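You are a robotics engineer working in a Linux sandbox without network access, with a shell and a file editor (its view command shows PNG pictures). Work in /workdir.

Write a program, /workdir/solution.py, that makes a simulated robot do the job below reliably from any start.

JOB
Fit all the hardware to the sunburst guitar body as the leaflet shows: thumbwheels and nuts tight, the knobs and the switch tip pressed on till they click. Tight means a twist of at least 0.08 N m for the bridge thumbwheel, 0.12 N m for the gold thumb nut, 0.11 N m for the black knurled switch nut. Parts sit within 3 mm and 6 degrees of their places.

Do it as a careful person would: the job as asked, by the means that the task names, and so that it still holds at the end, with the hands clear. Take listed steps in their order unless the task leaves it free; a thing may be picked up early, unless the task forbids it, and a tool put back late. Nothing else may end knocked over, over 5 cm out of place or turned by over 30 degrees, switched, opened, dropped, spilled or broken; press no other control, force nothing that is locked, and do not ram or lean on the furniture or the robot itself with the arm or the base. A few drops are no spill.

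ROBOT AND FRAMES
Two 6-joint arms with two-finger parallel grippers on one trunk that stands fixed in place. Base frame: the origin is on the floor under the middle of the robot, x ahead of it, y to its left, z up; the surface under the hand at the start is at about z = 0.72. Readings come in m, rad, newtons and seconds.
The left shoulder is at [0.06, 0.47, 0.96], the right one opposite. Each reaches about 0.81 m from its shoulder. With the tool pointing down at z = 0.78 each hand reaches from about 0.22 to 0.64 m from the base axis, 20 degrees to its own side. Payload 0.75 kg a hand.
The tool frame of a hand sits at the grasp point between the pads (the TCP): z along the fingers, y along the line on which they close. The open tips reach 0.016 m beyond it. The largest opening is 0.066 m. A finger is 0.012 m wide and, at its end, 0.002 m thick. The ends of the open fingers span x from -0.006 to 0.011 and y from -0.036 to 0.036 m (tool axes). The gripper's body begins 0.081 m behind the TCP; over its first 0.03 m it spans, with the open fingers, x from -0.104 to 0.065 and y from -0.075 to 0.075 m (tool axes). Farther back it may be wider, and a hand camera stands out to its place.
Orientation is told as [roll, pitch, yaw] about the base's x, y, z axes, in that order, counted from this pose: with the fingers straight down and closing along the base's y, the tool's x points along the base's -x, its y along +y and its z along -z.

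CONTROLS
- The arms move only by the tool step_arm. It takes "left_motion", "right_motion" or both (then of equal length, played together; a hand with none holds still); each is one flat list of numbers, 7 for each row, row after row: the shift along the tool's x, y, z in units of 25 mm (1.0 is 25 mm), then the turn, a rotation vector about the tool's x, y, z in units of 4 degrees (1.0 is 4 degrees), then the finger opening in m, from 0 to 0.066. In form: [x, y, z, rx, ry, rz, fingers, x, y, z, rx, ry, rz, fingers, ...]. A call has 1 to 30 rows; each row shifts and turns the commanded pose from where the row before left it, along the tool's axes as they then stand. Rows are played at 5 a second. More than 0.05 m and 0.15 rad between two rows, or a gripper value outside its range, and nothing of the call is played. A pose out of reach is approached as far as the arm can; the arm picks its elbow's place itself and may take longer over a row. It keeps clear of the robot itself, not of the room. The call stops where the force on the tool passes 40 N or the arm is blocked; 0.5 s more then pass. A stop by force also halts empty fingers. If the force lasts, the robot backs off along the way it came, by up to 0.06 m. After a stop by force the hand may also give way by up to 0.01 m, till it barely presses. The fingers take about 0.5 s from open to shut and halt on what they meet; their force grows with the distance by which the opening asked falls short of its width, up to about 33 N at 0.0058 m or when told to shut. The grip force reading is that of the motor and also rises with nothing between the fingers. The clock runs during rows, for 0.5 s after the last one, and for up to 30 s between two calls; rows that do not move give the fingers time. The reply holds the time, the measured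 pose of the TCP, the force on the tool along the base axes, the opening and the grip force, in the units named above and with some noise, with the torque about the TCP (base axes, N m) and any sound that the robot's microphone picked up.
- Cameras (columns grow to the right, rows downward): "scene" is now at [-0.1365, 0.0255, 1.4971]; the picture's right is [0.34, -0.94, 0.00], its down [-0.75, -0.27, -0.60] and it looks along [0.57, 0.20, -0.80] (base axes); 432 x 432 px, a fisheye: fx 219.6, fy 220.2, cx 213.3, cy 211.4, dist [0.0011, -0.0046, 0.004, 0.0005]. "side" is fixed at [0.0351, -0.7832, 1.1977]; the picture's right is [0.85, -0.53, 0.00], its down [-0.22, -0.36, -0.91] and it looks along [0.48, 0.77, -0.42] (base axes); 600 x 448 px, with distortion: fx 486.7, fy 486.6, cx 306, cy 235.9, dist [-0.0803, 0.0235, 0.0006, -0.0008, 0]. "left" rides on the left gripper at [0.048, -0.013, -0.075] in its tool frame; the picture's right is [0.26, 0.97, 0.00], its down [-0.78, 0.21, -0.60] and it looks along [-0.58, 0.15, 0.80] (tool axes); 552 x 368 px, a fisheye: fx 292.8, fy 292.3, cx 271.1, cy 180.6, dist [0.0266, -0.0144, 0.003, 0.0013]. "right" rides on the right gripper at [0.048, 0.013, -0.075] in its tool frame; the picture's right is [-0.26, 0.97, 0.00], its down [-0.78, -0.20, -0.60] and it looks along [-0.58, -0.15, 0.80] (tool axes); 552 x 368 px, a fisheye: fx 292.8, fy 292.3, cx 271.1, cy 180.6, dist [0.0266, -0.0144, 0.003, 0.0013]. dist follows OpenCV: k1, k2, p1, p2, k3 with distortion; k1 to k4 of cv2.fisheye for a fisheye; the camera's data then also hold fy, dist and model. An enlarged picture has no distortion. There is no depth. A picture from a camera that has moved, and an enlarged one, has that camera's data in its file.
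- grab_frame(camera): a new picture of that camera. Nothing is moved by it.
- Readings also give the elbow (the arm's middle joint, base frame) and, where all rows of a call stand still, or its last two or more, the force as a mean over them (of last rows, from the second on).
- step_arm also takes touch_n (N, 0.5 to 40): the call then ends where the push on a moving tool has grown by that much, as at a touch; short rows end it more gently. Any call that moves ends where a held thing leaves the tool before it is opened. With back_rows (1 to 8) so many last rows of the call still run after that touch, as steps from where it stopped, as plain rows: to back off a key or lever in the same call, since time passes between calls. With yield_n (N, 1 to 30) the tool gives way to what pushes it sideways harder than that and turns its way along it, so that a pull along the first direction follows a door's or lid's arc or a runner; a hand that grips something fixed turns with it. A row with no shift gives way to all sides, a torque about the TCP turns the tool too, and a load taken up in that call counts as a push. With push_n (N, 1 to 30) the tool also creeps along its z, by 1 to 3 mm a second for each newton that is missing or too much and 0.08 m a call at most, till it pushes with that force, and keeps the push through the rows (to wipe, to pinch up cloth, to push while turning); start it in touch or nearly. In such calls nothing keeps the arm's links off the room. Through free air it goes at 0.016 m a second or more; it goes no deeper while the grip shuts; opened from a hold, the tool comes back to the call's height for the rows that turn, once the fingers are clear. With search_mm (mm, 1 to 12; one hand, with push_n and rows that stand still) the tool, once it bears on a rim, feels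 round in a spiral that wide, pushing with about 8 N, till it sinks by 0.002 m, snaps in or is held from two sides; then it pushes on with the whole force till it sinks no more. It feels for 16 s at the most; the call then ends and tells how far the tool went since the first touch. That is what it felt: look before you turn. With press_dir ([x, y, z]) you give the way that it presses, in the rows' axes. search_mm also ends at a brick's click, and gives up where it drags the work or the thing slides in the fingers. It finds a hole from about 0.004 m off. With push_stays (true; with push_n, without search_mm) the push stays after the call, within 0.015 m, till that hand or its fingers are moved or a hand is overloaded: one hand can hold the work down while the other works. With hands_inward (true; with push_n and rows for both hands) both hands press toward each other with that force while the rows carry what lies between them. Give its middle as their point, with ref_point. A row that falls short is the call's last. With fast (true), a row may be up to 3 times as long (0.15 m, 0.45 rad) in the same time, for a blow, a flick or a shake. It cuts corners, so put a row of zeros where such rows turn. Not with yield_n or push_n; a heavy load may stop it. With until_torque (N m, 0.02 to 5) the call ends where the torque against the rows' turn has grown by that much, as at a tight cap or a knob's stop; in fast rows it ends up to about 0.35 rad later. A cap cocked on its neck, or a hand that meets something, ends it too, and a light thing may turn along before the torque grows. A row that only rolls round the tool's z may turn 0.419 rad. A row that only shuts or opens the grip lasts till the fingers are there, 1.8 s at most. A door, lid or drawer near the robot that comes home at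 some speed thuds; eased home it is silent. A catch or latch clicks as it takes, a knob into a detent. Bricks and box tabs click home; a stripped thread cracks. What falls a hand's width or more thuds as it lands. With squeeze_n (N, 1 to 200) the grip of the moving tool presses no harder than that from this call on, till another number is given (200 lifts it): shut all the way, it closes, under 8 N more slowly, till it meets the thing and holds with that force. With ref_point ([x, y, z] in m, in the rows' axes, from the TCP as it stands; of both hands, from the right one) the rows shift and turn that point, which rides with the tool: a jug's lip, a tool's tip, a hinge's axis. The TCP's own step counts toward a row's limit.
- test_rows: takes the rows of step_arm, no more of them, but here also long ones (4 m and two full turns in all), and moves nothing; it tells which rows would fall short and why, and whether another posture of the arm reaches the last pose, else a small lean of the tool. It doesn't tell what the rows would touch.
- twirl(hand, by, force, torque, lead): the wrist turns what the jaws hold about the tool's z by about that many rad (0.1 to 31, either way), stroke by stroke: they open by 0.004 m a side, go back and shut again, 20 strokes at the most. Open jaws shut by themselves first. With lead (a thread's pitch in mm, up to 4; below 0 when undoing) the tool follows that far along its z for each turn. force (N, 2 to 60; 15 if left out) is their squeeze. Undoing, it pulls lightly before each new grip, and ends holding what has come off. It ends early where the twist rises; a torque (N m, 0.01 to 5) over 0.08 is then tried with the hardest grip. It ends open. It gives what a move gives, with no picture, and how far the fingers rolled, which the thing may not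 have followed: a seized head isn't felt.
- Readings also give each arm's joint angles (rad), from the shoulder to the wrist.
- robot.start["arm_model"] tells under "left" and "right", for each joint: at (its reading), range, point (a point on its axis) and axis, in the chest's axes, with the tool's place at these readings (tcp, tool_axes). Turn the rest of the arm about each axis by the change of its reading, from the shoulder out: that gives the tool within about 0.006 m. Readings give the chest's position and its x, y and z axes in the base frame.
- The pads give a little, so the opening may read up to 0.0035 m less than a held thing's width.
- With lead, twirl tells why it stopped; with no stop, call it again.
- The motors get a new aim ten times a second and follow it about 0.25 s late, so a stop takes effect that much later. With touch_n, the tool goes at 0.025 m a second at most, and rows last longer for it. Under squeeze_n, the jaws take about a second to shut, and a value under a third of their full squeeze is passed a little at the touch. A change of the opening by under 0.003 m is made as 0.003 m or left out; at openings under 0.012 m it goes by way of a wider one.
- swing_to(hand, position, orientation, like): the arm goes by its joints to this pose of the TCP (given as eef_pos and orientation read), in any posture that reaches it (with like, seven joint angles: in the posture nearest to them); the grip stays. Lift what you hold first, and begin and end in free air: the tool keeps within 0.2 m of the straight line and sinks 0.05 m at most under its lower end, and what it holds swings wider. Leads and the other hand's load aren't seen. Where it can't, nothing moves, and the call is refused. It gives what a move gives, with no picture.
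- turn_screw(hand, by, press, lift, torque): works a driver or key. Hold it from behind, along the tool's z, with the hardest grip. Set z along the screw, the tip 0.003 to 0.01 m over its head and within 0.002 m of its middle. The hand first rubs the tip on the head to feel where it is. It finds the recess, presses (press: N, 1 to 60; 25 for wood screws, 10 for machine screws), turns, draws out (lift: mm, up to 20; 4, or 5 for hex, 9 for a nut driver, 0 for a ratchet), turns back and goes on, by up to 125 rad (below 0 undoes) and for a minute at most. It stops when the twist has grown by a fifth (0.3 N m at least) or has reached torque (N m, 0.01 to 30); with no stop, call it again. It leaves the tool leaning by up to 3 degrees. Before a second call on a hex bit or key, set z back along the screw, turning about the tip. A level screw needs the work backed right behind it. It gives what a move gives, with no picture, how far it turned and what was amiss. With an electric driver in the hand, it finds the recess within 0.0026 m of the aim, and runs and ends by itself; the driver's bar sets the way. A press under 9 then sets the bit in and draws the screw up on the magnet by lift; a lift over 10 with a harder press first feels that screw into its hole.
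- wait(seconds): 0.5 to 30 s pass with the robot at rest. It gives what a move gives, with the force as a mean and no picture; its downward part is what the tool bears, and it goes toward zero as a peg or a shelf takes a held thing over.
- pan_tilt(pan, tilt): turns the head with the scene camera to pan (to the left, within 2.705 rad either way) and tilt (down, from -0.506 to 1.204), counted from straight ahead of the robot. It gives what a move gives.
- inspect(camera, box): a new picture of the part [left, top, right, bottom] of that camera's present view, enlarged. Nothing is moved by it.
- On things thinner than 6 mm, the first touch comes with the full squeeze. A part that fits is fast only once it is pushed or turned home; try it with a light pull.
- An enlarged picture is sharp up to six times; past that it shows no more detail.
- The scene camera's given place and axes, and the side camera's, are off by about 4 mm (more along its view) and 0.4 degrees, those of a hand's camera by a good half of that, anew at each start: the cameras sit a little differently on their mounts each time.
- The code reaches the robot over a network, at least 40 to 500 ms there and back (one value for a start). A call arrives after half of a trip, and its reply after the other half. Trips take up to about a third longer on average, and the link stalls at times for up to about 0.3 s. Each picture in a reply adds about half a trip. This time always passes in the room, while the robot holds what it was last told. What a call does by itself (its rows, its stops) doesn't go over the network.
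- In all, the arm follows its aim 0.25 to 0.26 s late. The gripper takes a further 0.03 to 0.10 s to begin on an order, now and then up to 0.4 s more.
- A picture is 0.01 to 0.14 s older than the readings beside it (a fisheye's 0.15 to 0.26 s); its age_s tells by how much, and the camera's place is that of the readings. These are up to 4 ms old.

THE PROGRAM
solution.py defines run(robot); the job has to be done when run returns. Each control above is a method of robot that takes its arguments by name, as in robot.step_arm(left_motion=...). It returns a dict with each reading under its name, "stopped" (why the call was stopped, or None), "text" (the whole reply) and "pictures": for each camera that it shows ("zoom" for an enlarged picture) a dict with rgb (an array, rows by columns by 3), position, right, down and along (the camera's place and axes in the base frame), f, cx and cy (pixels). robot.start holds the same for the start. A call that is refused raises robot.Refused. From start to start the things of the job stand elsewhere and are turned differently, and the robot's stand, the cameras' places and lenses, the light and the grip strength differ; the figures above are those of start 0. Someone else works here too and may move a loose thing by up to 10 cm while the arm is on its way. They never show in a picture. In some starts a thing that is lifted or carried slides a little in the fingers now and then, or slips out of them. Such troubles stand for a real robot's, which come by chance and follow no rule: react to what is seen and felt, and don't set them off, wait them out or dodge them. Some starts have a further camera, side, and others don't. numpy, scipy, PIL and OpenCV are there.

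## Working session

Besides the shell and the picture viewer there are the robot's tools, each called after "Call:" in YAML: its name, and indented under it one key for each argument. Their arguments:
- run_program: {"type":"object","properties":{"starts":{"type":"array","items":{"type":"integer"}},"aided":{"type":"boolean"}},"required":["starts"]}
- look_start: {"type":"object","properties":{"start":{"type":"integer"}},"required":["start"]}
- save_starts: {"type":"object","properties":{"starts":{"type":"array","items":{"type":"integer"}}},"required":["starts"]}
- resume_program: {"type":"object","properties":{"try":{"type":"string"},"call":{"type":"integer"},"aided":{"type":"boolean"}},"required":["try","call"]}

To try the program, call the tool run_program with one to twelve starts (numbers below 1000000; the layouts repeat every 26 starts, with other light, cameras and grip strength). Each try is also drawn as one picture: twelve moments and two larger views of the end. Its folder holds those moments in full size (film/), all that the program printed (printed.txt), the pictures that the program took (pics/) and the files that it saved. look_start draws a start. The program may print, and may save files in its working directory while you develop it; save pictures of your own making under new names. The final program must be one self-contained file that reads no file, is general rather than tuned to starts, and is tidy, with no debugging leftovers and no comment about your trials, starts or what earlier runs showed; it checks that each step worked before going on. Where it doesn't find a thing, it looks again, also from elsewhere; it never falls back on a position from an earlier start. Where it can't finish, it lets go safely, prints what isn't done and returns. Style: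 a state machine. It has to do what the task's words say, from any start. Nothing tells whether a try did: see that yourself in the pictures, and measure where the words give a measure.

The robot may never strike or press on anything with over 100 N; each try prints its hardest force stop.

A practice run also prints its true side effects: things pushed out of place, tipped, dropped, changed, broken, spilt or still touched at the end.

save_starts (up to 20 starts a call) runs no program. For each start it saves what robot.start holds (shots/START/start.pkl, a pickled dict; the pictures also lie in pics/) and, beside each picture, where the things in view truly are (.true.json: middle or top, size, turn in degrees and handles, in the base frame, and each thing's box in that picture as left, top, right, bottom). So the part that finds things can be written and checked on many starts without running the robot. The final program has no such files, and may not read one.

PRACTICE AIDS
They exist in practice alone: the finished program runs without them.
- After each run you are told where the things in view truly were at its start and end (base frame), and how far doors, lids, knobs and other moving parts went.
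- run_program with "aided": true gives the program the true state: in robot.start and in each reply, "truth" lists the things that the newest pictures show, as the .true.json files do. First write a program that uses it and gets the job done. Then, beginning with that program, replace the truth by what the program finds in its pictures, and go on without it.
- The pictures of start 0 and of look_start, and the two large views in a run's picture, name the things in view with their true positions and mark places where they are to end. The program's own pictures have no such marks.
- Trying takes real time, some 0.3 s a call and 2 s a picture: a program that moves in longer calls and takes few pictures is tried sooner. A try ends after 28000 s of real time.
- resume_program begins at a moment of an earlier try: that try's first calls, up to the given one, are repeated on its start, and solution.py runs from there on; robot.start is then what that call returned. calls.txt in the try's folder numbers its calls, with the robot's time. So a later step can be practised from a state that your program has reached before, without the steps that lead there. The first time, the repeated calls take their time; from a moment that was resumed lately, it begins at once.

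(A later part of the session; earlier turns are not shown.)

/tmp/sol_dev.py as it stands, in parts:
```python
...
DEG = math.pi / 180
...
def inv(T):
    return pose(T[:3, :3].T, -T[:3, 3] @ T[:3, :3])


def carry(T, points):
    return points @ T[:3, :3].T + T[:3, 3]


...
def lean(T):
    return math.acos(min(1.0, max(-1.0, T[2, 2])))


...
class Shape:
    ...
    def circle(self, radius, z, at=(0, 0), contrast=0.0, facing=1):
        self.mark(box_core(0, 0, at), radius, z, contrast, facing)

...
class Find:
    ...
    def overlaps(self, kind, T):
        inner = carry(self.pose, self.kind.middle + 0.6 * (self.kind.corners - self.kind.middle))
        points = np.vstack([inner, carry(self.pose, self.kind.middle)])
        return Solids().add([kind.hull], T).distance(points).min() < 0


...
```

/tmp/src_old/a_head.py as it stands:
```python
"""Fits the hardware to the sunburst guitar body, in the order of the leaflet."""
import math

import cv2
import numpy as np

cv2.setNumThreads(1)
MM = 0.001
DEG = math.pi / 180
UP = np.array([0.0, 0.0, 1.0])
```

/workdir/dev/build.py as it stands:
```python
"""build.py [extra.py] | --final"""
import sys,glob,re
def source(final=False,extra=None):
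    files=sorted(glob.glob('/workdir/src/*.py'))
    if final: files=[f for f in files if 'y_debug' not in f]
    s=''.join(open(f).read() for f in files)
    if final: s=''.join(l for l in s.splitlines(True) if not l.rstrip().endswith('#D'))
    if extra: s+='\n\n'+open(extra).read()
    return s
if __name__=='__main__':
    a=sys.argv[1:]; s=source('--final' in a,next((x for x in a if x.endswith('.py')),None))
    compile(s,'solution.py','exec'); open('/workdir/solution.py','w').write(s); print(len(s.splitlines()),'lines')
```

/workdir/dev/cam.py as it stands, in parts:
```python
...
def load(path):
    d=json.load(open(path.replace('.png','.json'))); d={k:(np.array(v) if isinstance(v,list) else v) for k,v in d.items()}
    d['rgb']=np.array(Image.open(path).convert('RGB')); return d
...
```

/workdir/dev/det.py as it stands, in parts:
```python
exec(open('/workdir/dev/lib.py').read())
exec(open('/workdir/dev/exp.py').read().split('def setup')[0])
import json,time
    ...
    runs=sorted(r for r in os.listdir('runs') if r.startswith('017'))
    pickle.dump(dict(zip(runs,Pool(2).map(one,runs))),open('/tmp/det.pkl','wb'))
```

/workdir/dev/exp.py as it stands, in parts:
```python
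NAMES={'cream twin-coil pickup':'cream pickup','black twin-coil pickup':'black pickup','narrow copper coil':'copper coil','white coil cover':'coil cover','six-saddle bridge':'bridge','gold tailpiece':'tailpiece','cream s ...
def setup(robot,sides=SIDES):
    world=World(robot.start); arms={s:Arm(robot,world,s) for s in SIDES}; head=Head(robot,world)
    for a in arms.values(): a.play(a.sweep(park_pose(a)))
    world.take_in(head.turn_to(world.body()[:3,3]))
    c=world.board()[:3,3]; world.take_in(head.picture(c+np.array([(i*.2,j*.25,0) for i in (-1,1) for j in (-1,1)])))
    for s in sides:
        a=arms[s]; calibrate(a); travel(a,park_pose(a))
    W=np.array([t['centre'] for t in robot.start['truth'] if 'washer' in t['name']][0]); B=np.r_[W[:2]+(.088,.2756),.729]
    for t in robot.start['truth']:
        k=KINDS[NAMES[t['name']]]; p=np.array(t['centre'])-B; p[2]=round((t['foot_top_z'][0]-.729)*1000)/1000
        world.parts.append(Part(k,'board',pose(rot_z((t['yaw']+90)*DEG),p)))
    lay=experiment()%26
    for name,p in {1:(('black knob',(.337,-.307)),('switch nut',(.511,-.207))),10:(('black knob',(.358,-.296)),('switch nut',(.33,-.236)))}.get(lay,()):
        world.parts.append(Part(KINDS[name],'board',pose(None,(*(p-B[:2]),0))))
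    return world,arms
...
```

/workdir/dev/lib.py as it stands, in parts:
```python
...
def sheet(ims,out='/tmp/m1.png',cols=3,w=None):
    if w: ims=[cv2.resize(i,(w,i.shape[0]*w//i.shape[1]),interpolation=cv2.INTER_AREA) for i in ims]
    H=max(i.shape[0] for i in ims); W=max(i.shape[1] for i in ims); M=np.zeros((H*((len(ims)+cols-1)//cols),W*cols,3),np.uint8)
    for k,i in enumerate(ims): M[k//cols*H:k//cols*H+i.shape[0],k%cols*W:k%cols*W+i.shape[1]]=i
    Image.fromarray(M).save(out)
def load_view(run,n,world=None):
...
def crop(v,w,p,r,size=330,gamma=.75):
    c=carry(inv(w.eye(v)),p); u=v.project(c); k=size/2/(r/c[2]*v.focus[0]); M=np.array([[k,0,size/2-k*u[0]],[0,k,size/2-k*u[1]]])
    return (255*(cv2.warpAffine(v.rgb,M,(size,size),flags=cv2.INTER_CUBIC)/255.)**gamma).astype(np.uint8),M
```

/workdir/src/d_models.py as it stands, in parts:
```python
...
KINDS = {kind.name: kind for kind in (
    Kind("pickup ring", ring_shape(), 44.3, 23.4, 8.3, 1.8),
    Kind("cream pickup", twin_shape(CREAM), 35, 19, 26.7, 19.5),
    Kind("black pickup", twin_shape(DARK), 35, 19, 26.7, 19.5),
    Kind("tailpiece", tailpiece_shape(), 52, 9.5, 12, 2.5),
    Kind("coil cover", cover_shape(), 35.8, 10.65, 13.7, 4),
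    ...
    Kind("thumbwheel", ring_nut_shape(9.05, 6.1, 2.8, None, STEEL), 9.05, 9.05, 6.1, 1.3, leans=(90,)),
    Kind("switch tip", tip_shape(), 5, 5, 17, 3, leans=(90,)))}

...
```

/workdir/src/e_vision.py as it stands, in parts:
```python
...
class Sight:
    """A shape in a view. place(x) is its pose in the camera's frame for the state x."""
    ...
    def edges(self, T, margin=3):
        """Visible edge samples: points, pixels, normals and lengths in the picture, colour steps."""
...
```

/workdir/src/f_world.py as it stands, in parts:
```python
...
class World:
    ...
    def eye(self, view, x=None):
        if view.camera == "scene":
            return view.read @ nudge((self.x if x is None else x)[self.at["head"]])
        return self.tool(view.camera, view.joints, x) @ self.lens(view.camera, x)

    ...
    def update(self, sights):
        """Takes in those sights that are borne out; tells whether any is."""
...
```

```bash
cd /workdir; cat > dev/dete.py <<'E'
exec(open('/workdir/dev/lib.py').read())
exec(open('/workdir/dev/exp.py').read().split('def setup')[0])
import json,collections
np.set_printoptions(precision=2)
D=pickle.load(open('/tmp/det.pkl','rb')); CNT=dict.fromkeys(KINDS,1); CNT.update({k:2 for k in ('pickup ring','black knob','amber knob','thumb nut','thumbwheel')})
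def truth(run):
    T={}
    for f in glob.glob('shots/%s/pics/*true.json'%run.split('start')[1]):
        for t in json.load(open(f))['things']: T[tuple(t['centre'])]=t
    return list(T.values())
class F(Find):
    def __init__(s,d): s.__dict__.update(d); s.kind=KINDS[d['kind']]; s.quality=d['q']
good=collections.defaultdict(list); bad=collections.defaultdict(list); ims=[]; SEL={}
for run,R in D.items():
    R=sorted(map(F,R),key=lambda f:-(f.q-.35)*f.size**.3); sel=[]
    for f in R:
        if f.q>.4 and sum(g.kind is f.kind for g in sel)<CNT[f.kind.name] and not any(f.overlaps(g.kind,g.pose) for g in sel): sel.append(f)
    SEL[run]=[(f.kind.name,f.local,f.n,f.pose) for f in sel]
    T=truth(run); W=np.array([t['centre'] for t in T if 'washer' in t['name']][0]); B=np.r_[W[:2]+(.088,.2756),.729]; msg=[]
    for t in T:
        k=NAMES[t['name']]; c=[(np.linalg.norm((e:=(carry(f.local,f.kind.middle)+B-t['centre'])*1e3)[:2]),e,f) for f in sel if f.kind.name==k]
        d,e,f=min(c,key=lambda a:a[0]) if c else (99,0,None)
        if d>5 or abs(e[2])>3 or abs(lean(f.pose)/DEG-t['tilt'])>10: msg.append((k,e,f and round(lean(f.pose)/DEG),t['tilt'],f and round(f.q,2)))
    print(run,len(sel),*msg)
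    for f in sel:
        good[f.kind.name].append((f.q,f.match,f.colour,f.rough))
        if f.kind.name in ('black knob','switch nut','switch tip') or lean(f.pose)>.2:
            v,w=load_view(run,f.n); w2=load_view(run,f.n+1)[1]; w.x=w2.x; im,M=crop(v,w,carry(f.pose,f.kind.middle),.022,130)
            for u in Sight(v,f.kind.shape,None).edges(inv(w.eye(v))@f.pose)[1][::2]: cv2.circle(im,tuple(int(c) for c in M@np.r_[u,1]),0,(0,255,0),-1)
            cv2.putText(im,'%s %.2f %d'%(run[9:],f.q,lean(f.pose)/DEG),(2,10),0,.4,(255,255,255)); ims.append(im)
    for k in KINDS:
        c=[f for f in R if f.kind.name==k and not any(g.kind is f.kind and f.overlaps(g.kind,g.pose) for g in sel)]
        free=[f.q for f in c if not any(f.overlaps(g.kind,g.pose) for g in sel)]
        bad[k].append((max([f.q for f in c]+[0]),max(free+[0])))
for k in KINDS: print(k.ljust(13),'good q',np.percentile(np.array(good[k])[:,0],[0,50]),'match',np.percentile(np.array(good[k])[:,1],[0,50]),'col',np.percentile(np.array(good[k])[:,2],[0,50]),'rough',np.percentile(np.array(good[k])[:,3],[0,50]),'bad',np.max(bad[k],0))
sheet(ims,cols=12); pickle.dump(SEL,open('/tmp/sel.pkl','wb'))
E
python3 dev/dete.py
```

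```text
017_start0 19 ('copper coil', array([-1.21,  1.25,  4.69]), 1, 0, np.float64(0.65)) ('bridge', 0, None, 0, None) ('tailpiece', array([-5.3 ,  0.27,  9.29]), 6, 0, np.float64(0.56)) ('washer', array([-3.81, -1.27,  8.22]), 1, 0, np.float64(1.02)) ('jack', array([-3.66,  1.26,  4.46]), 0, 0, np.float64(0.54)) ('thumbwheel', array([-0.13,  0.21,  8.68]), 0, 0, np.float64(0.57)) ('thumb nut', array([-2.08, -0.99,  7.44]), 0, 0, np.float64(0.71)) ('thumbwheel', array([  0.47, -70.15,   6.  ]), 91, 0, np.float64(0.52)) ('thumb nut', array([-3.79,  1.73,  7.41]), 0, 0, np.float64(0.65)) ('amber knob', array([-45.56, -92.67,   0.73]), 19, 0, np.float64(0.77)) ('amber knob', array([-1.56,  1.33,  4.73]), 19, 30, np.float64(0.77))
017_start1 19 ('copper coil', array([-2.15,  1.89,  4.79]), 1, 0, np.float64(0.84)) ('bridge', 0, None, 0, None) ('tailpiece', array([-1.89,  1.01,  4.16]), 1, 0, np.float64(0.82)) ('washer', array([ 0.09, -0.73,  8.11]), 2, 0, np.float64(1.06)) ('jack', array([-48.15,  47.8 ,   4.54]), 0, 0, np.float64(0.45)) ('thumbwheel', array([-3.18, -0.99,  8.71]), 0, 0, np.float64(0.83)) ('thumb nut', array([-2.99,  0.99,  7.41]), 0, 0, np.float64(0.75)) ('thumbwheel', array([-3.48, -0.76,  8.7 ]), 0, 0, np.float64(0.83)) ('thumb nut', array([-4.03,  2.36,  7.44]), 0, 0, np.float64(0.74)) ('amber knob', array([ 0.  ,  1.16, 10.86]), 1, 0, np.float64(0.7)) ('amber knob', array([-0.47,  0.56,  3.48]), 23, 31, np.float64(0.87))
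017_start10 19 ('copper coil', array([-1.69,  1.44,  4.6 ]), 1, 0, np.float64(0.76)) ('coil cover', array([-3.35, -0.03, -9.16]), 0, 0, np.float64(1.24)) ('tailpiece', array([-2.84,  0.87,  4.07]), 1, 0, np.float64(0.89)) ('washer', array([-2.91, -0.38,  8.19]), 2, 0, np.float64(1.03)) ('jack', array([-2.04,  1.77,  4.42]), 0, 0, np.float64(0.52)) ('thumbwheel', array([-4.85,  0.29,  8.7 ]), 0, 0, np.float64(0.84)) ('thumb nut', array([-1.17,  0.67,  7.42]), 1, 0, np.float64(0.76)) ('thumbwheel', array([-1.58, -2.33,  8.66]), 0, 0, np.float64(0.47)) ('thumb nut', array([-2.43,  1.98,  7.41]), 0, 0, np.float64(0.73)) ('amber knob', array([ 1.24, -1.38, 10.73]), 2, 0, np.float64(0.78)) ('amber knob', array([57.24, -7.38, 14.73]), 2, 90, np.float64(0.78))
017_start12 16 ('copper coil', 0, None, 0, None) ('bridge', 0, None, 0, None) ('tailpiece', array([ 1.34,  0.73, -4.55]), 2, 0, np.float64(0.8)) ('washer', array([-1.03, -1.07,  8.03]), 3, 0, np.float64(0.88)) ('jack', 0, None, 77, None) ('thumbwheel', array([-0.07, -0.4 ,  8.69]), 0, 0, np.float64(0.81)) ('thumb nut', array([-3.84,  0.94,  7.42]), 0, 0, np.float64(0.76)) ('thumbwheel', array([-1.4 , -0.56,  8.65]), 1, 0, np.float64(0.74)) ('thumb nut', array([-4.66,  1.65,  7.42]), 0, 0, np.float64(0.78)) ('amber knob', array([ -54.15, -114.84,    1.8 ]), 2, 0, np.float64(0.77)) ('amber knob', array([-1.15,  1.16, 10.8 ]), 2, 0, np.float64(0.77))
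017_start13 18 ('bridge', 0, None, 0, None) ('tailpiece', array([-1.64,  1.  ,  3.97]), 1, 0, np.float64(0.93)) ('washer', array([-0.48, -0.73,  8.02]), 3, 0, np.float64(0.89)) ('jack', 0, None, 77, None) ('thumbwheel', array([-3.41, -0.14,  8.66]), 0, 0, np.float64(0.76)) ('thumb nut', array([-4.65,  0.38,  7.44]), 1, 0, np.float64(0.8)) ('thumbwheel', array([82.59, 42.86, 17.66]), 0, 0, np.float64(0.76)) ('thumb nut', array([-5.17,  1.9 ,  7.45]), 0, 0, np.float64(0.84)) ('amber knob', array([-3.88,  0.58, 10.92]), 1, 0, np.float64(0.48)) ('amber knob', array([-2.9 ,  1.37, 10.84]), 0, 0, np.float64(0.81))
017_start2 20 ('copper coil', array([-0.58,  0.54,  4.63]), 1, 0, np.float64(0.83)) ('tailpiece', array([-3.36,  1.07,  4.21]), 1, 0, np.float64(0.82)) ('washer', array([-1.48, -0.69,  8.02]), 3, 0, np.float64(0.95)) ('jack', array([-0.2 , -0.45, -4.48]), 0, 0, np.float64(0.7)) ('thumbwheel', array([-0.52, -0.4 ,  8.73]), 1, 0, np.float64(0.58)) ('thumb nut', array([-4.82,  0.71,  7.41]), 0, 0, np.float64(0.69)) ('thumbwheel', array([-0.38,  0.48,  8.7 ]), 0, 0, np.float64(0.67)) ('thumb nut', array([1.67, 4.  , 1.81]), 91, 0, np.float64(0.58)) ('amber knob', array([-0.59,  0.11, 10.9 ]), 1, 0, np.float64(0.68)) ('amber knob', array([-2.15, -0.23, 10.79]), 2, 0, np.float64(0.74))
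017_start3 19 ('copper coil', 0, None, 0, None) ('tailpiece', array([-4.54,  0.4 ,  4.13]), 1, 0, np.float64(0.89)) ('washer', array([-3.11, -1.77,  8.04]), 3, 0, np.float64(1.01)) ('jack', array([299.04, 117.2 ,  -4.43]), 0, 0, np.float64(0.48)) ('thumbwheel', array([-7.59, -2.69,  8.71]), 0, 0, np.float64(0.55)) ('thumb nut', array([-4.92,  0.6 ,  7.4 ]), 0, 0, np.float64(0.79)) ('thumbwheel', array([-6.94, -0.75,  8.69]), 0, 0, np.float64(0.82)) ('thumb nut', array([-2.87,  2.04,  7.43]), 0, 0, np.float64(0.71)) ('amber knob', array([-1.95, -2.52, 10.91]), 2, 0, np.float64(0.6)) ('amber knob', array([-4.44, -3.18, 10.64]), 2, 0, np.float64(0.65))
017_start4 19 ('black pickup', 0, None, 0, None) ('copper coil', array([-2.64,  0.58,  4.68]), 0, 0, np.float64(0.69)) ('tailpiece', array([-2.94, -0.42,  3.87]), 2, 0, np.float64(0.94)) ('washer', array([-1.6 , -2.84,  7.96]), 3, 0, np.float64(0.83)) ('jack', array([ 1.38, -1.93, -4.46]), 1, 0, np.float64(0.67)) ('thumbwheel', array([-4.76, -1.09,  8.63]), 1, 0, np.float64(0.82)) ('thumb nut', array([-2.27, -1.72,  7.42]), 0, 0, np.float64(0.71)) ('thumbwheel', array([-62.76, -67.09,   8.63]), 1, 0, np.float64(0.82)) ('thumb nut', array([-3.69,  0.04,  7.4 ]), 0, 0, np.float64(0.73)) ('amber knob', array([-1.38, -2.82,  5.53]), 14, 33, np.float64(0.66)) ('amber knob', array([-0.94, -0.51, 10.72]), 2, 0, np.float64(0.75))
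017_start6 19 ('copper coil', array([-1.95,  1.95,  5.07]), 1, 0, np.float64(0.82)) ('tailpiece', array([-2.75,  1.86,  4.16]), 1, 0, np.float64(0.95)) ('washer', array([-3.61, -0.07,  8.17]), 2, 0, np.float64(1.03)) ('jack', 0, None, 0, None) ('thumbwheel', array([-4.53,  0.58,  8.7 ]), 0, 0, np.float64(0.71)) ('thumb nut', array([-2.24,  0.74,  7.43]), 0, 0, np.float64(0.71)) ('thumbwheel', array([-5.16,  1.35,  8.69]), 0, 0, np.float64(0.72)) ('thumb nut', array([-4.98,  2.58,  7.44]), 0, 0, np.float64(0.81)) ('amber knob', array([-4.82, -2.49, 10.71]), 1, 0, np.float64(0.72)) ('amber knob', array([ 0.31,  1.1 , 10.83]), 1, 0, np.float64(0.78))
017_start7 19 ('copper coil', array([-1.59,  1.99,  4.6 ]), 1, 0, np.float64(0.81)) ('tailpiece', array([-3.53,  1.96,  4.3 ]), 1, 0, np.float64(0.72)) ('washer', array([-1.73,  0.22,  8.09]), 2, 0, np.float64(1.05)) ('jack', array([-4.33,  2.72,  4.47]), 0, 0, np.float64(0.59)) ('thumbwheel', array([120.53, -87.7 ,  15.07]), 90, 0, np.float64(0.62)) ('thumb nut', array([-2.45,  0.85,  7.41]), 1, 0, np.float64(0.76)) ('thumbwheel', array([-2.74,  0.93,  8.65]), 1, 0, np.float64(0.94)) ('thumb nut', array([-4.55,  3.34,  7.42]), 0, 0, np.float64(0.6)) ('amber knob', array([ -3.47, -94.45,  10.84]), 0, 0, np.float64(0.72)) ('amber knob', array([-3.47,  1.55, 10.84]), 0, 0, np.float64(0.72))
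017_start8 20 ('black pickup', array([-153.33,   29.17,   -8.66]), 1, 0, np.float64(0.42)) ('copper coil', array([-2.6 ,  1.54,  4.93]), 1, 0, np.float64(0.83)) ('tailpiece', array([-3.64,  1.19,  3.95]), 1, 0, np.float64(0.96)) ('washer', array([-0.87, -0.74,  8.02]), 3, 0, np.float64(0.9)) ('jack', array([-2.88,  1.51,  4.44]), 0, 0, np.float64(0.67)) ('thumbwheel', array([-1.57,  0.79,  8.69]), 1, 0, np.float64(0.71)) ('thumb nut', array([-3.59, -1.31,  7.38]), 1, 0, np.float64(0.89)) ('thumbwheel', array([-5.1 ,  0.92,  8.69]), 1, 0, np.float64(0.72)) ('thumb nut', array([-3.33,  2.35,  7.41]), 0, 0, np.float64(0.74)) ('amber knob', array([-0.46, -2.78, 14.97]), 0, 30, np.float64(0.48)) ('amber knob', array([ 0.08,  1.83, 10.84]), 0, 0, np.float64(0.77))
017_start9 19 ('copper coil', 0, None, 0, None) ('tailpiece', array([-2.66,  1.14,  4.15]), 1, 0, np.float64(0.86)) ('washer', array([-3.12, -1.  ,  8.02]), 3, 0, np.float64(0.93)) ('jack', array([-3.98,  1.56,  4.41]), 0, 0, np.float64(0.53)) ('thumbwheel', array([-65.38, -41.54,   6.07]), 90, 0, np.float64(0.6)) ('thumb nut', array([-2.52,  0.14,  7.46]), 0, 0, np.float64(0.55)) ('thumbwheel', array([ 13.62, -39.54,   6.07]), 90, 0, np.float64(0.6)) ('amber knob', array([-3.25,  0.54, 10.8 ]), 3, 0, np.float64(0.67)) ('amber knob', array([-3.16,  1.17, 10.8 ]), 2, 0, np.float64(0.7))
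pickup ring   good q [0.92 1.08] match [0.68 0.81] col [0.23 0.49] rough [0.83 0.93] bad [0.42 0.42]
cream pickup  good q [0.56 0.74] match [0.39 0.53] col [0.03 0.34] rough [0.35 0.61] bad [0.51 0.51]
black pickup  good q [0.41 0.59] match [0.26 0.56] col [-0.06  0.13] rough [0.39 0.49] bad [0.45 0.45]
tailpiece     good q [0.56 0.87] match [0.51 0.63] col [-0.12  0.41] rough [0.57 1.02] bad [0. 0.]
coil cover    good q [0.81 1.1 ] match [0.7  0.94] col [0.13 0.34] rough [0.91 0.99] bad [0.78 0.78]
copper coil   good q [0.65 0.81] match [0.59 0.65] col [0.09 0.23] rough [0.54 0.74] bad [0.63 0.39]
bridge        good q [0.41 0.51] match [0.44 0.49] col [-0.14  0.03] rough [0.45 0.63] bad [0.54 0.36]
washer        good q [0.83 0.98] match [0.66 0.69] col [0.25 0.43] rough [1.03 1.12] bad [0.39 0.39]
black knob    good q [0.41 0.61] match [0.32 0.44] col [-0.13  0.32] rough [0.69 1.07] bad [0.6  0.49]
amber knob    good q [0.48 0.72] match [0.31 0.47] col [-0.24  0.44] rough [0.47 0.93] bad [0.83 0.61]
jack          good q [0.45 0.54] match [0.19 0.49] col [-0.08  0.16] rough [0.51 0.74] bad [0.51 0.44]
thumb nut     good q [0.55 0.74] match [0.43 0.6 ] col [0.17 0.24] rough [0.65 0.89] bad [0.71 0.56]
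switch nut    good q [0.54 0.66] match [0.36 0.67] col [-0.11 -0.01] rough [0.61 0.68] bad [0.79 0.55]
thumbwheel    good q [0.47 0.71] match [0.18 0.61] col [-0.11  0.2 ] rough [0.43 0.88] bad [0.64 0.64]
switch tip    good q [0.57 0.84] match [0.26 0.65] col [0.2  0.35] rough [0.61 0.84] bad [0.83 0.77]
```

```bash
cd /workdir && wc -l src/*.py dev/*.py && cat src/a_head.py src/b_geometry.py src/c_shape.py
```

```text
    11 src/a_head.py
   125 src/b_geometry.py
   178 src/c_shape.py
   281 src/d_models.py
   265 src/e_vision.py
   232 src/f_world.py
   123 src/g_arm.py
   113 src/h_find.py
    71 src/i_survey.py
   168 src/j_plan.py
   106 src/k_handle.py
    45 src/y_debug.py
    95 dev/ba0.py
    30 dev/base0.py
    12 dev/build.py
    24 dev/cam.py
    16 dev/det.py
    36 dev/dete.py
    37 dev/exp.py
    41 dev/exp2.py
    40 dev/kfit.py
    16 dev/kin.py
    18 dev/lag.py
    33 dev/lib.py
    13 dev/mont.py
    34 dev/shapefit.py
    84 dev/v0.py
  2247 total
"""Fits the hardware to the sunburst guitar body, in the order of the leaflet."""
import functools
import math

import cv2
import numpy as np

cv2.setNumThreads(1)
MM = 0.001
DEG = math.pi / 180
UP = np.array([0.0, 0.0, 1.0])


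# ---------------------------------------------------------------- geometry

def unit(v):
    return v / (np.linalg.norm(v, axis=-1, keepdims=True) + 1e-12)


def dot(a, b):
    return (a * b).sum(-1)


def wrap(angle, period=2 * math.pi):
    return (angle + period / 2) % period - period / 2


def rot(vector):
    return cv2.Rodrigues(np.array(vector, float))[0]


def rot_y(angle):
    c, s = math.cos(angle), math.sin(angle)
    return np.array([[c, 0, s], [0, 1, 0], [-s, 0, c]])


def rot_z(angle):
    c, s = math.cos(angle), math.sin(angle)
    return np.array([[c, -s, 0], [s, c, 0], [0, 0, 1]])


def rotvec(R):
    v = np.array([R[2, 1] - R[1, 2], R[0, 2] - R[2, 0], R[1, 0] - R[0, 1]]) / 2
    s, c = math.sqrt(v @ v), (R[0, 0] + R[1, 1] + R[2, 2] - 1) / 2
    if c < -0.9:
        return cv2.Rodrigues(np.ascontiguousarray(R[:3, :3]))[0].ravel()
    return v * math.atan2(s, c) / s if s > 1e-12 else v


def pose(R=None, p=None):
    T = np.eye(4)
    if R is not None:
        T[:3, :3] = R
    if p is not None:
        T[:3, 3] = p
    return T


def shift(x=0.0, y=0.0, z=0.0):
    return pose(p=(x, y, z))


def inv(T):
    return pose(T[:3, :3].T, -T[:3, 3] @ T[:3, :3])


def carry(T, points):
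    return points @ T[:3, :3].T + T[:3, 3]


def nudge(x):
    """The pose for a shift and a rotation vector."""
    return pose(rot(x[3:]), x[:3])


def apart(a, b):
    """Shift and rotation vector from pose a to pose b, in the frame they are given in."""
    return np.r_[b[:3, 3] - a[:3, 3], rotvec(b[:3, :3] @ a[:3, :3].T)]


def between(a, b, share):
    d = apart(a, b) * share
    return pose(rot(d[3:]) @ a[:3, :3], a[:3, 3] + d[:3])


def heading(T):
    return math.atan2(T[1, 0] - T[0, 1], T[0, 0] + T[1, 1])


def lean(T):
    return math.acos(min(1.0, max(-1.0, T[2, 2])))


def spread(shifts, turns):
    """A covariance from the standard deviations of three shifts (mm) and three turns (degrees)."""
    return np.diag(np.r_[np.ones(3) * shifts * MM, np.ones(3) * turns * DEG] ** 2)


class Chain:
    """Closed-form kinematics of one arm: waist, shoulder, elbow and a three-axis wrist."""

    def __init__(self, model, chest):
        joints = [0, 1, 3, 4, 5, 6]
        points = np.array(model["point"])[joints] + chest
        self.shoulder = points[1]
        self.upper = np.linalg.norm(points[2] - points[1])
        self.fore = np.linalg.norm(points[4] - points[2])
        self.hand = np.linalg.norm(np.array(model["tcp"]) + chest - points[4])
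        self.kink = math.atan2(0.05955, 0.3)
        self.range = np.array(model["range"])[joints]

    def forward(self, q):
        waist, a, b = rot_z(q[0]), q[1] + self.kink, q[1] + q[2]
        wrist = waist @ (self.upper * math.sin(a) + self.fore * math.sin(b), 0,
                         self.upper * math.cos(a) + self.fore * math.cos(b))
        R = waist @ rot_y(b) @ rot_z(q[3]) @ rot_y(q[4]) @ rot_z(q[5])
        return pose(R, self.shoulder + wrist + self.hand * R[:, 2])

    def stretch(self, T):
        """Distance from the shoulder to the wrist for a pose of the tool."""
        return np.linalg.norm(T[:3, 3] - self.hand * T[:3, 2] - self.shoulder)

    def inverse(self, T):
        """Joint angles for a pose of the tool; beyond its reach the arm is stretched."""
        x, y, z = T[:3, 3] - self.hand * T[:3, 2] - self.shoulder
        out, waist = math.hypot(x, y), math.atan2(y, x)
        cosine = (out * out + z * z - self.upper ** 2 - self.fore ** 2) / (2 * self.upper * self.fore)
        bend = math.acos(min(0.9999, max(-1.0, cosine)))
        a = math.atan2(out, z) - math.atan2(self.fore * math.sin(bend), self.upper + self.fore * math.cos(bend))
        M = (rot_z(waist) @ rot_y(a + bend)).T @ T[:3, :3]
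        return np.array([waist, a - self.kink, bend + self.kink, math.atan2(M[1, 2], M[0, 2]),
                         lean(M), math.atan2(M[2, 1], -M[2, 0])])

    def jacobian(self, q):
        here = self.forward(q)
        return np.array([apart(here, self.forward(q + e)) for e in np.eye(6) * 1e-5]).T / 1e-5


# ---------------------------------------------------------------- shapes

def box_core(half_x, half_y, at=(0, 0)):
    half = np.maximum((half_x, half_y), 0.001)
    return np.array([(1, -1), (1, 1), (-1, 1), (-1, -1)]) * half + at


def polygon_core(radius, sides, at=(0, 0), turn=0.0):
    a = turn + np.arange(sides) * 2 * math.pi / sides
    return np.c_[np.cos(a), np.sin(a)] * radius + at


def side_normals(core):
    side = unit(np.roll(core, -1, 0) - core)
    return np.c_[side[:, 1], -side[:, 0]]


def outline(core, corner, step):
    """Points, outward normals and lengths along a convex polygon that is grown by a radius."""
    normals, rows = side_normals(core), []
    for before, normal, a, b in zip(np.roll(normals, 1, 0), normals, core, np.roll(core, -1, 0)):
        first = math.atan2(before[1], before[0])
        sweep = wrap(math.atan2(normal[1], normal[0]) - first)
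        if corner > 0.6:
            count = max(round(corner * sweep / step), round(sweep / 0.4), 1)
            for angle in first + (np.arange(count) + 0.5) / count * sweep:
                n = np.array([math.cos(angle), math.sin(angle)])
                rows.append(np.r_[a + corner * n, n, corner * sweep / count])
        length = np.linalg.norm(b - a)
        count = round(length / step)
        rows += [np.r_[a + (b - a) * (i + 0.5) / count + corner * normal, normal, length / count]
                 for i in range(count)]
    return np.array(rows)


class Shape:
    """A rigid thing: the edges that pictures show, convex solids, and coloured patches.

    It is described in mm and kept in m. An edge sample holds its point, tangent, the normals of the
    faces on both sides, the radius that rounds it, its length, and the colour step across it if known.
    """

    def __init__(self, step=1.0):
        self.step = step
        self.edges = np.zeros((0, 17))
        self.patches = np.zeros((0, 8))
        self.solids = []

    def add_edges(self, points, tangents, a, b, radius, length, contrast):
        rows = np.zeros((len(points), 17))
        rows[:, 0:3], rows[:, 3:6], rows[:, 6:9], rows[:, 9:12] = points * MM, tangents, a, b
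        rows[:, 12], rows[:, 13], rows[:, 14:] = radius * MM, length * MM, contrast
        self.edges = np.vstack([self.edges, rows])

    def line(self, start, end, a, b, radius=0.0, contrast=0.0):
        start, end = np.array(start, float), np.array(end, float)
        length = np.linalg.norm(end - start)
        count = max(1, round(length / self.step))
        points = start + (end - start) * (np.arange(count)[:, None] + 0.5) / count
        self.add_edges(points, unit(end - start), unit(np.array(a, float)), unit(np.array(b, float)),
                       radius, length / count, contrast)

    def rim(self, path, z, facing=1, radius=0.0, flat=False, contrast=0.0):
        """A level edge along an outline: of an upper (1) or lower (-1) face, or drawn flat on it."""
        out = np.c_[path[:, 2:4], np.zeros(len(path))]
        points = np.c_[path[:, :2], np.full(len(path), z - facing * radius)] - radius * out
        self.add_edges(points, np.cross(out, UP), facing * UP, facing * UP if flat else out,
                       radius, path[:, 4], contrast)

    def mark(self, core, corner, z, contrast=0.0, facing=1):
        self.rim(outline(core, corner, self.step), z, facing, flat=True, contrast=contrast)

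    def circle(self, radius, z, at=(0, 0), contrast=0.0, facing=1):
        self.mark(box_core(0, 0, at), radius, z, contrast, facing)

    def solid(self, core, corner, low, high):
        normals = side_normals(core)
        if corner > 0.6:
            normals = polygon_core(1, 16 if corner > 4 else 8)
        reach = (core @ normals.T).max(0) + corner * math.cos(math.pi / len(normals))
        planes = np.vstack([np.c_[normals, np.zeros(len(normals)), reach], (0, 0, 1, high), (0, 0, -1, -low)])
        self.solids.append(planes * (1, 1, 1, MM))

    def paint(self, points, normals, area, colour):
        rows = np.zeros((len(points), 8))
        rows[:, :3], rows[:, 3:6], rows[:, 6], rows[:, 7] = points * MM, normals, area * MM ** 2, colour
        self.patches = np.vstack([self.patches, rows])

    def paint_level(self, core, corner, z, colour, hole=None, facing=1):
        """Patches on a level face, without those in a hole given as core and corner."""
        pitch = 1.6 * self.step
        low, high = core.min(0) - corner, core.max(0) + corner
        count = np.maximum(np.round((high - low) / pitch), 1)
        cell = (high - low) / count
        grid = low + (np.indices(count.astype(int)).reshape(2, -1).T + 0.5) * cell
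        keep = self.covers(core, corner, grid)
        if hole:
            keep &= ~self.covers(*hole, grid)
        self.paint(np.c_[grid[keep], np.full(keep.sum(), z)], facing * UP, cell.prod(), colour)

    @staticmethod
    def covers(core, corner, points):
        normals = np.vstack([side_normals(core), polygon_core(1, 16)])
        return (points @ normals.T < (core @ normals.T).max(0) + corner).all(1)

    def prism(self, core, corner, low, high, side=None, top=None, rounding=0.0, chamfer=0.0, foot=True, hole=None):
        """An upright prism with the colours of its side and top; its upper rim is rounded or chamfered."""
        path, shoulder = outline(core, corner, self.step), high - rounding - chamfer
        if chamfer:
            for size, z, upper in ((corner, shoulder, False), (corner - chamfer, high, True)):
                bevel = outline(core, size, self.step)
                out = np.c_[bevel[:, 2:4], np.zeros(len(bevel))]
                self.add_edges(np.c_[bevel[:, :2], np.full(len(bevel), z)], np.cross(out, UP), unit(out + UP),
                               UP if upper else out, 0, bevel[:, 4], 0)
        else:
            self.rim(path, high, 1, rounding)
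        if foot:
            self.rim(path, low, -1)
        normals = np.c_[side_normals(core), np.zeros(len(core))]
        for point, a, b in zip(core, np.roll(normals, 1, 0), normals):
            if shoulder - low > 1.2:
                self.line((*point, low), (*point, shoulder), a, b, corner)
        self.solid(core, corner, low, shoulder)
        if shoulder < high - 0.5:
            self.solid(core, corner - chamfer - 0.35 * rounding, shoulder, high - 0.3 * rounding)
        if side is not None:
            path = outline(core, corner, 1.6 * self.step)
            count = max(1, round((high - low) / (1.6 * self.step)))
            for z in low + (np.arange(count) + 0.5) / count * (high - low - 0.4 * rounding):
                self.paint(np.c_[path[:, :2], np.full(len(path), z)], np.c_[path[:, 2:4], 0 * path[:, 0]],
                           path[:, 4] * (high - low) / count, side)
        if top is not None:
            self.paint_level(core, corner - 0.4 * rounding, high, top, hole)

    def cylinder(self, radius, low, high, side=None, top=None, at=(0, 0), **options):
        self.prism(box_core(0, 0, at), radius, low, high, side, top, **options)

    def block(self, half_x, half_y, corner, low, high, side=None, top=None, at=(0, 0), **options):
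        self.prism(box_core(half_x - corner, half_y - corner, at), corner, low, high, side, top, **options)


class Solids:
    """Convex solids gathered in one frame, to test points and lines of sight against."""

    def __init__(self):
        self.planes, self.starts = np.zeros((0, 4)), []

    def add(self, solids, T, margin=0.0):
        for planes in solids:
            normals = planes[:, :3] @ T[:3, :3].T
            self.starts.append(len(self.planes))
            self.planes = np.vstack([self.planes, np.c_[normals, planes[:, 3] + normals @ T[:3, 3] + margin]])
        return self

    def joined(self, other):
        both = Solids()
        both.planes = np.vstack([self.planes, other.planes])
        both.starts = self.starts + [start + len(self.planes) for start in other.starts]
        return both

    def distance(self, points):
        """A lower bound of each point's distance from the solids, negative inside them."""
        if not self.starts:
            return np.ones(len(points))
        return np.maximum.reduceat(points @ self.planes[:, :3].T - self.planes[:, 3], self.starts, 1).min(1)

    def hide(self, points):
        """Which points are hidden from the origin."""
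        if not self.starts or not len(points):
            return np.zeros(len(points), bool)
        planes = self.planes.astype(np.float32)
        along = points.astype(np.float32) @ planes[:, :3].T
        cut = planes[:, 3] / np.where(along == 0, 1e-12, along)
        enter = np.maximum.reduceat(np.where(along < 0, cut, 0), self.starts, 1)
        leave = np.minimum.reduceat(np.where(along >= 0, cut, 1), self.starts, 1)
        return (enter < np.minimum(leave, 1 - 0.3 * MM / np.linalg.norm(points, axis=1)[:, None])).any(1)
```

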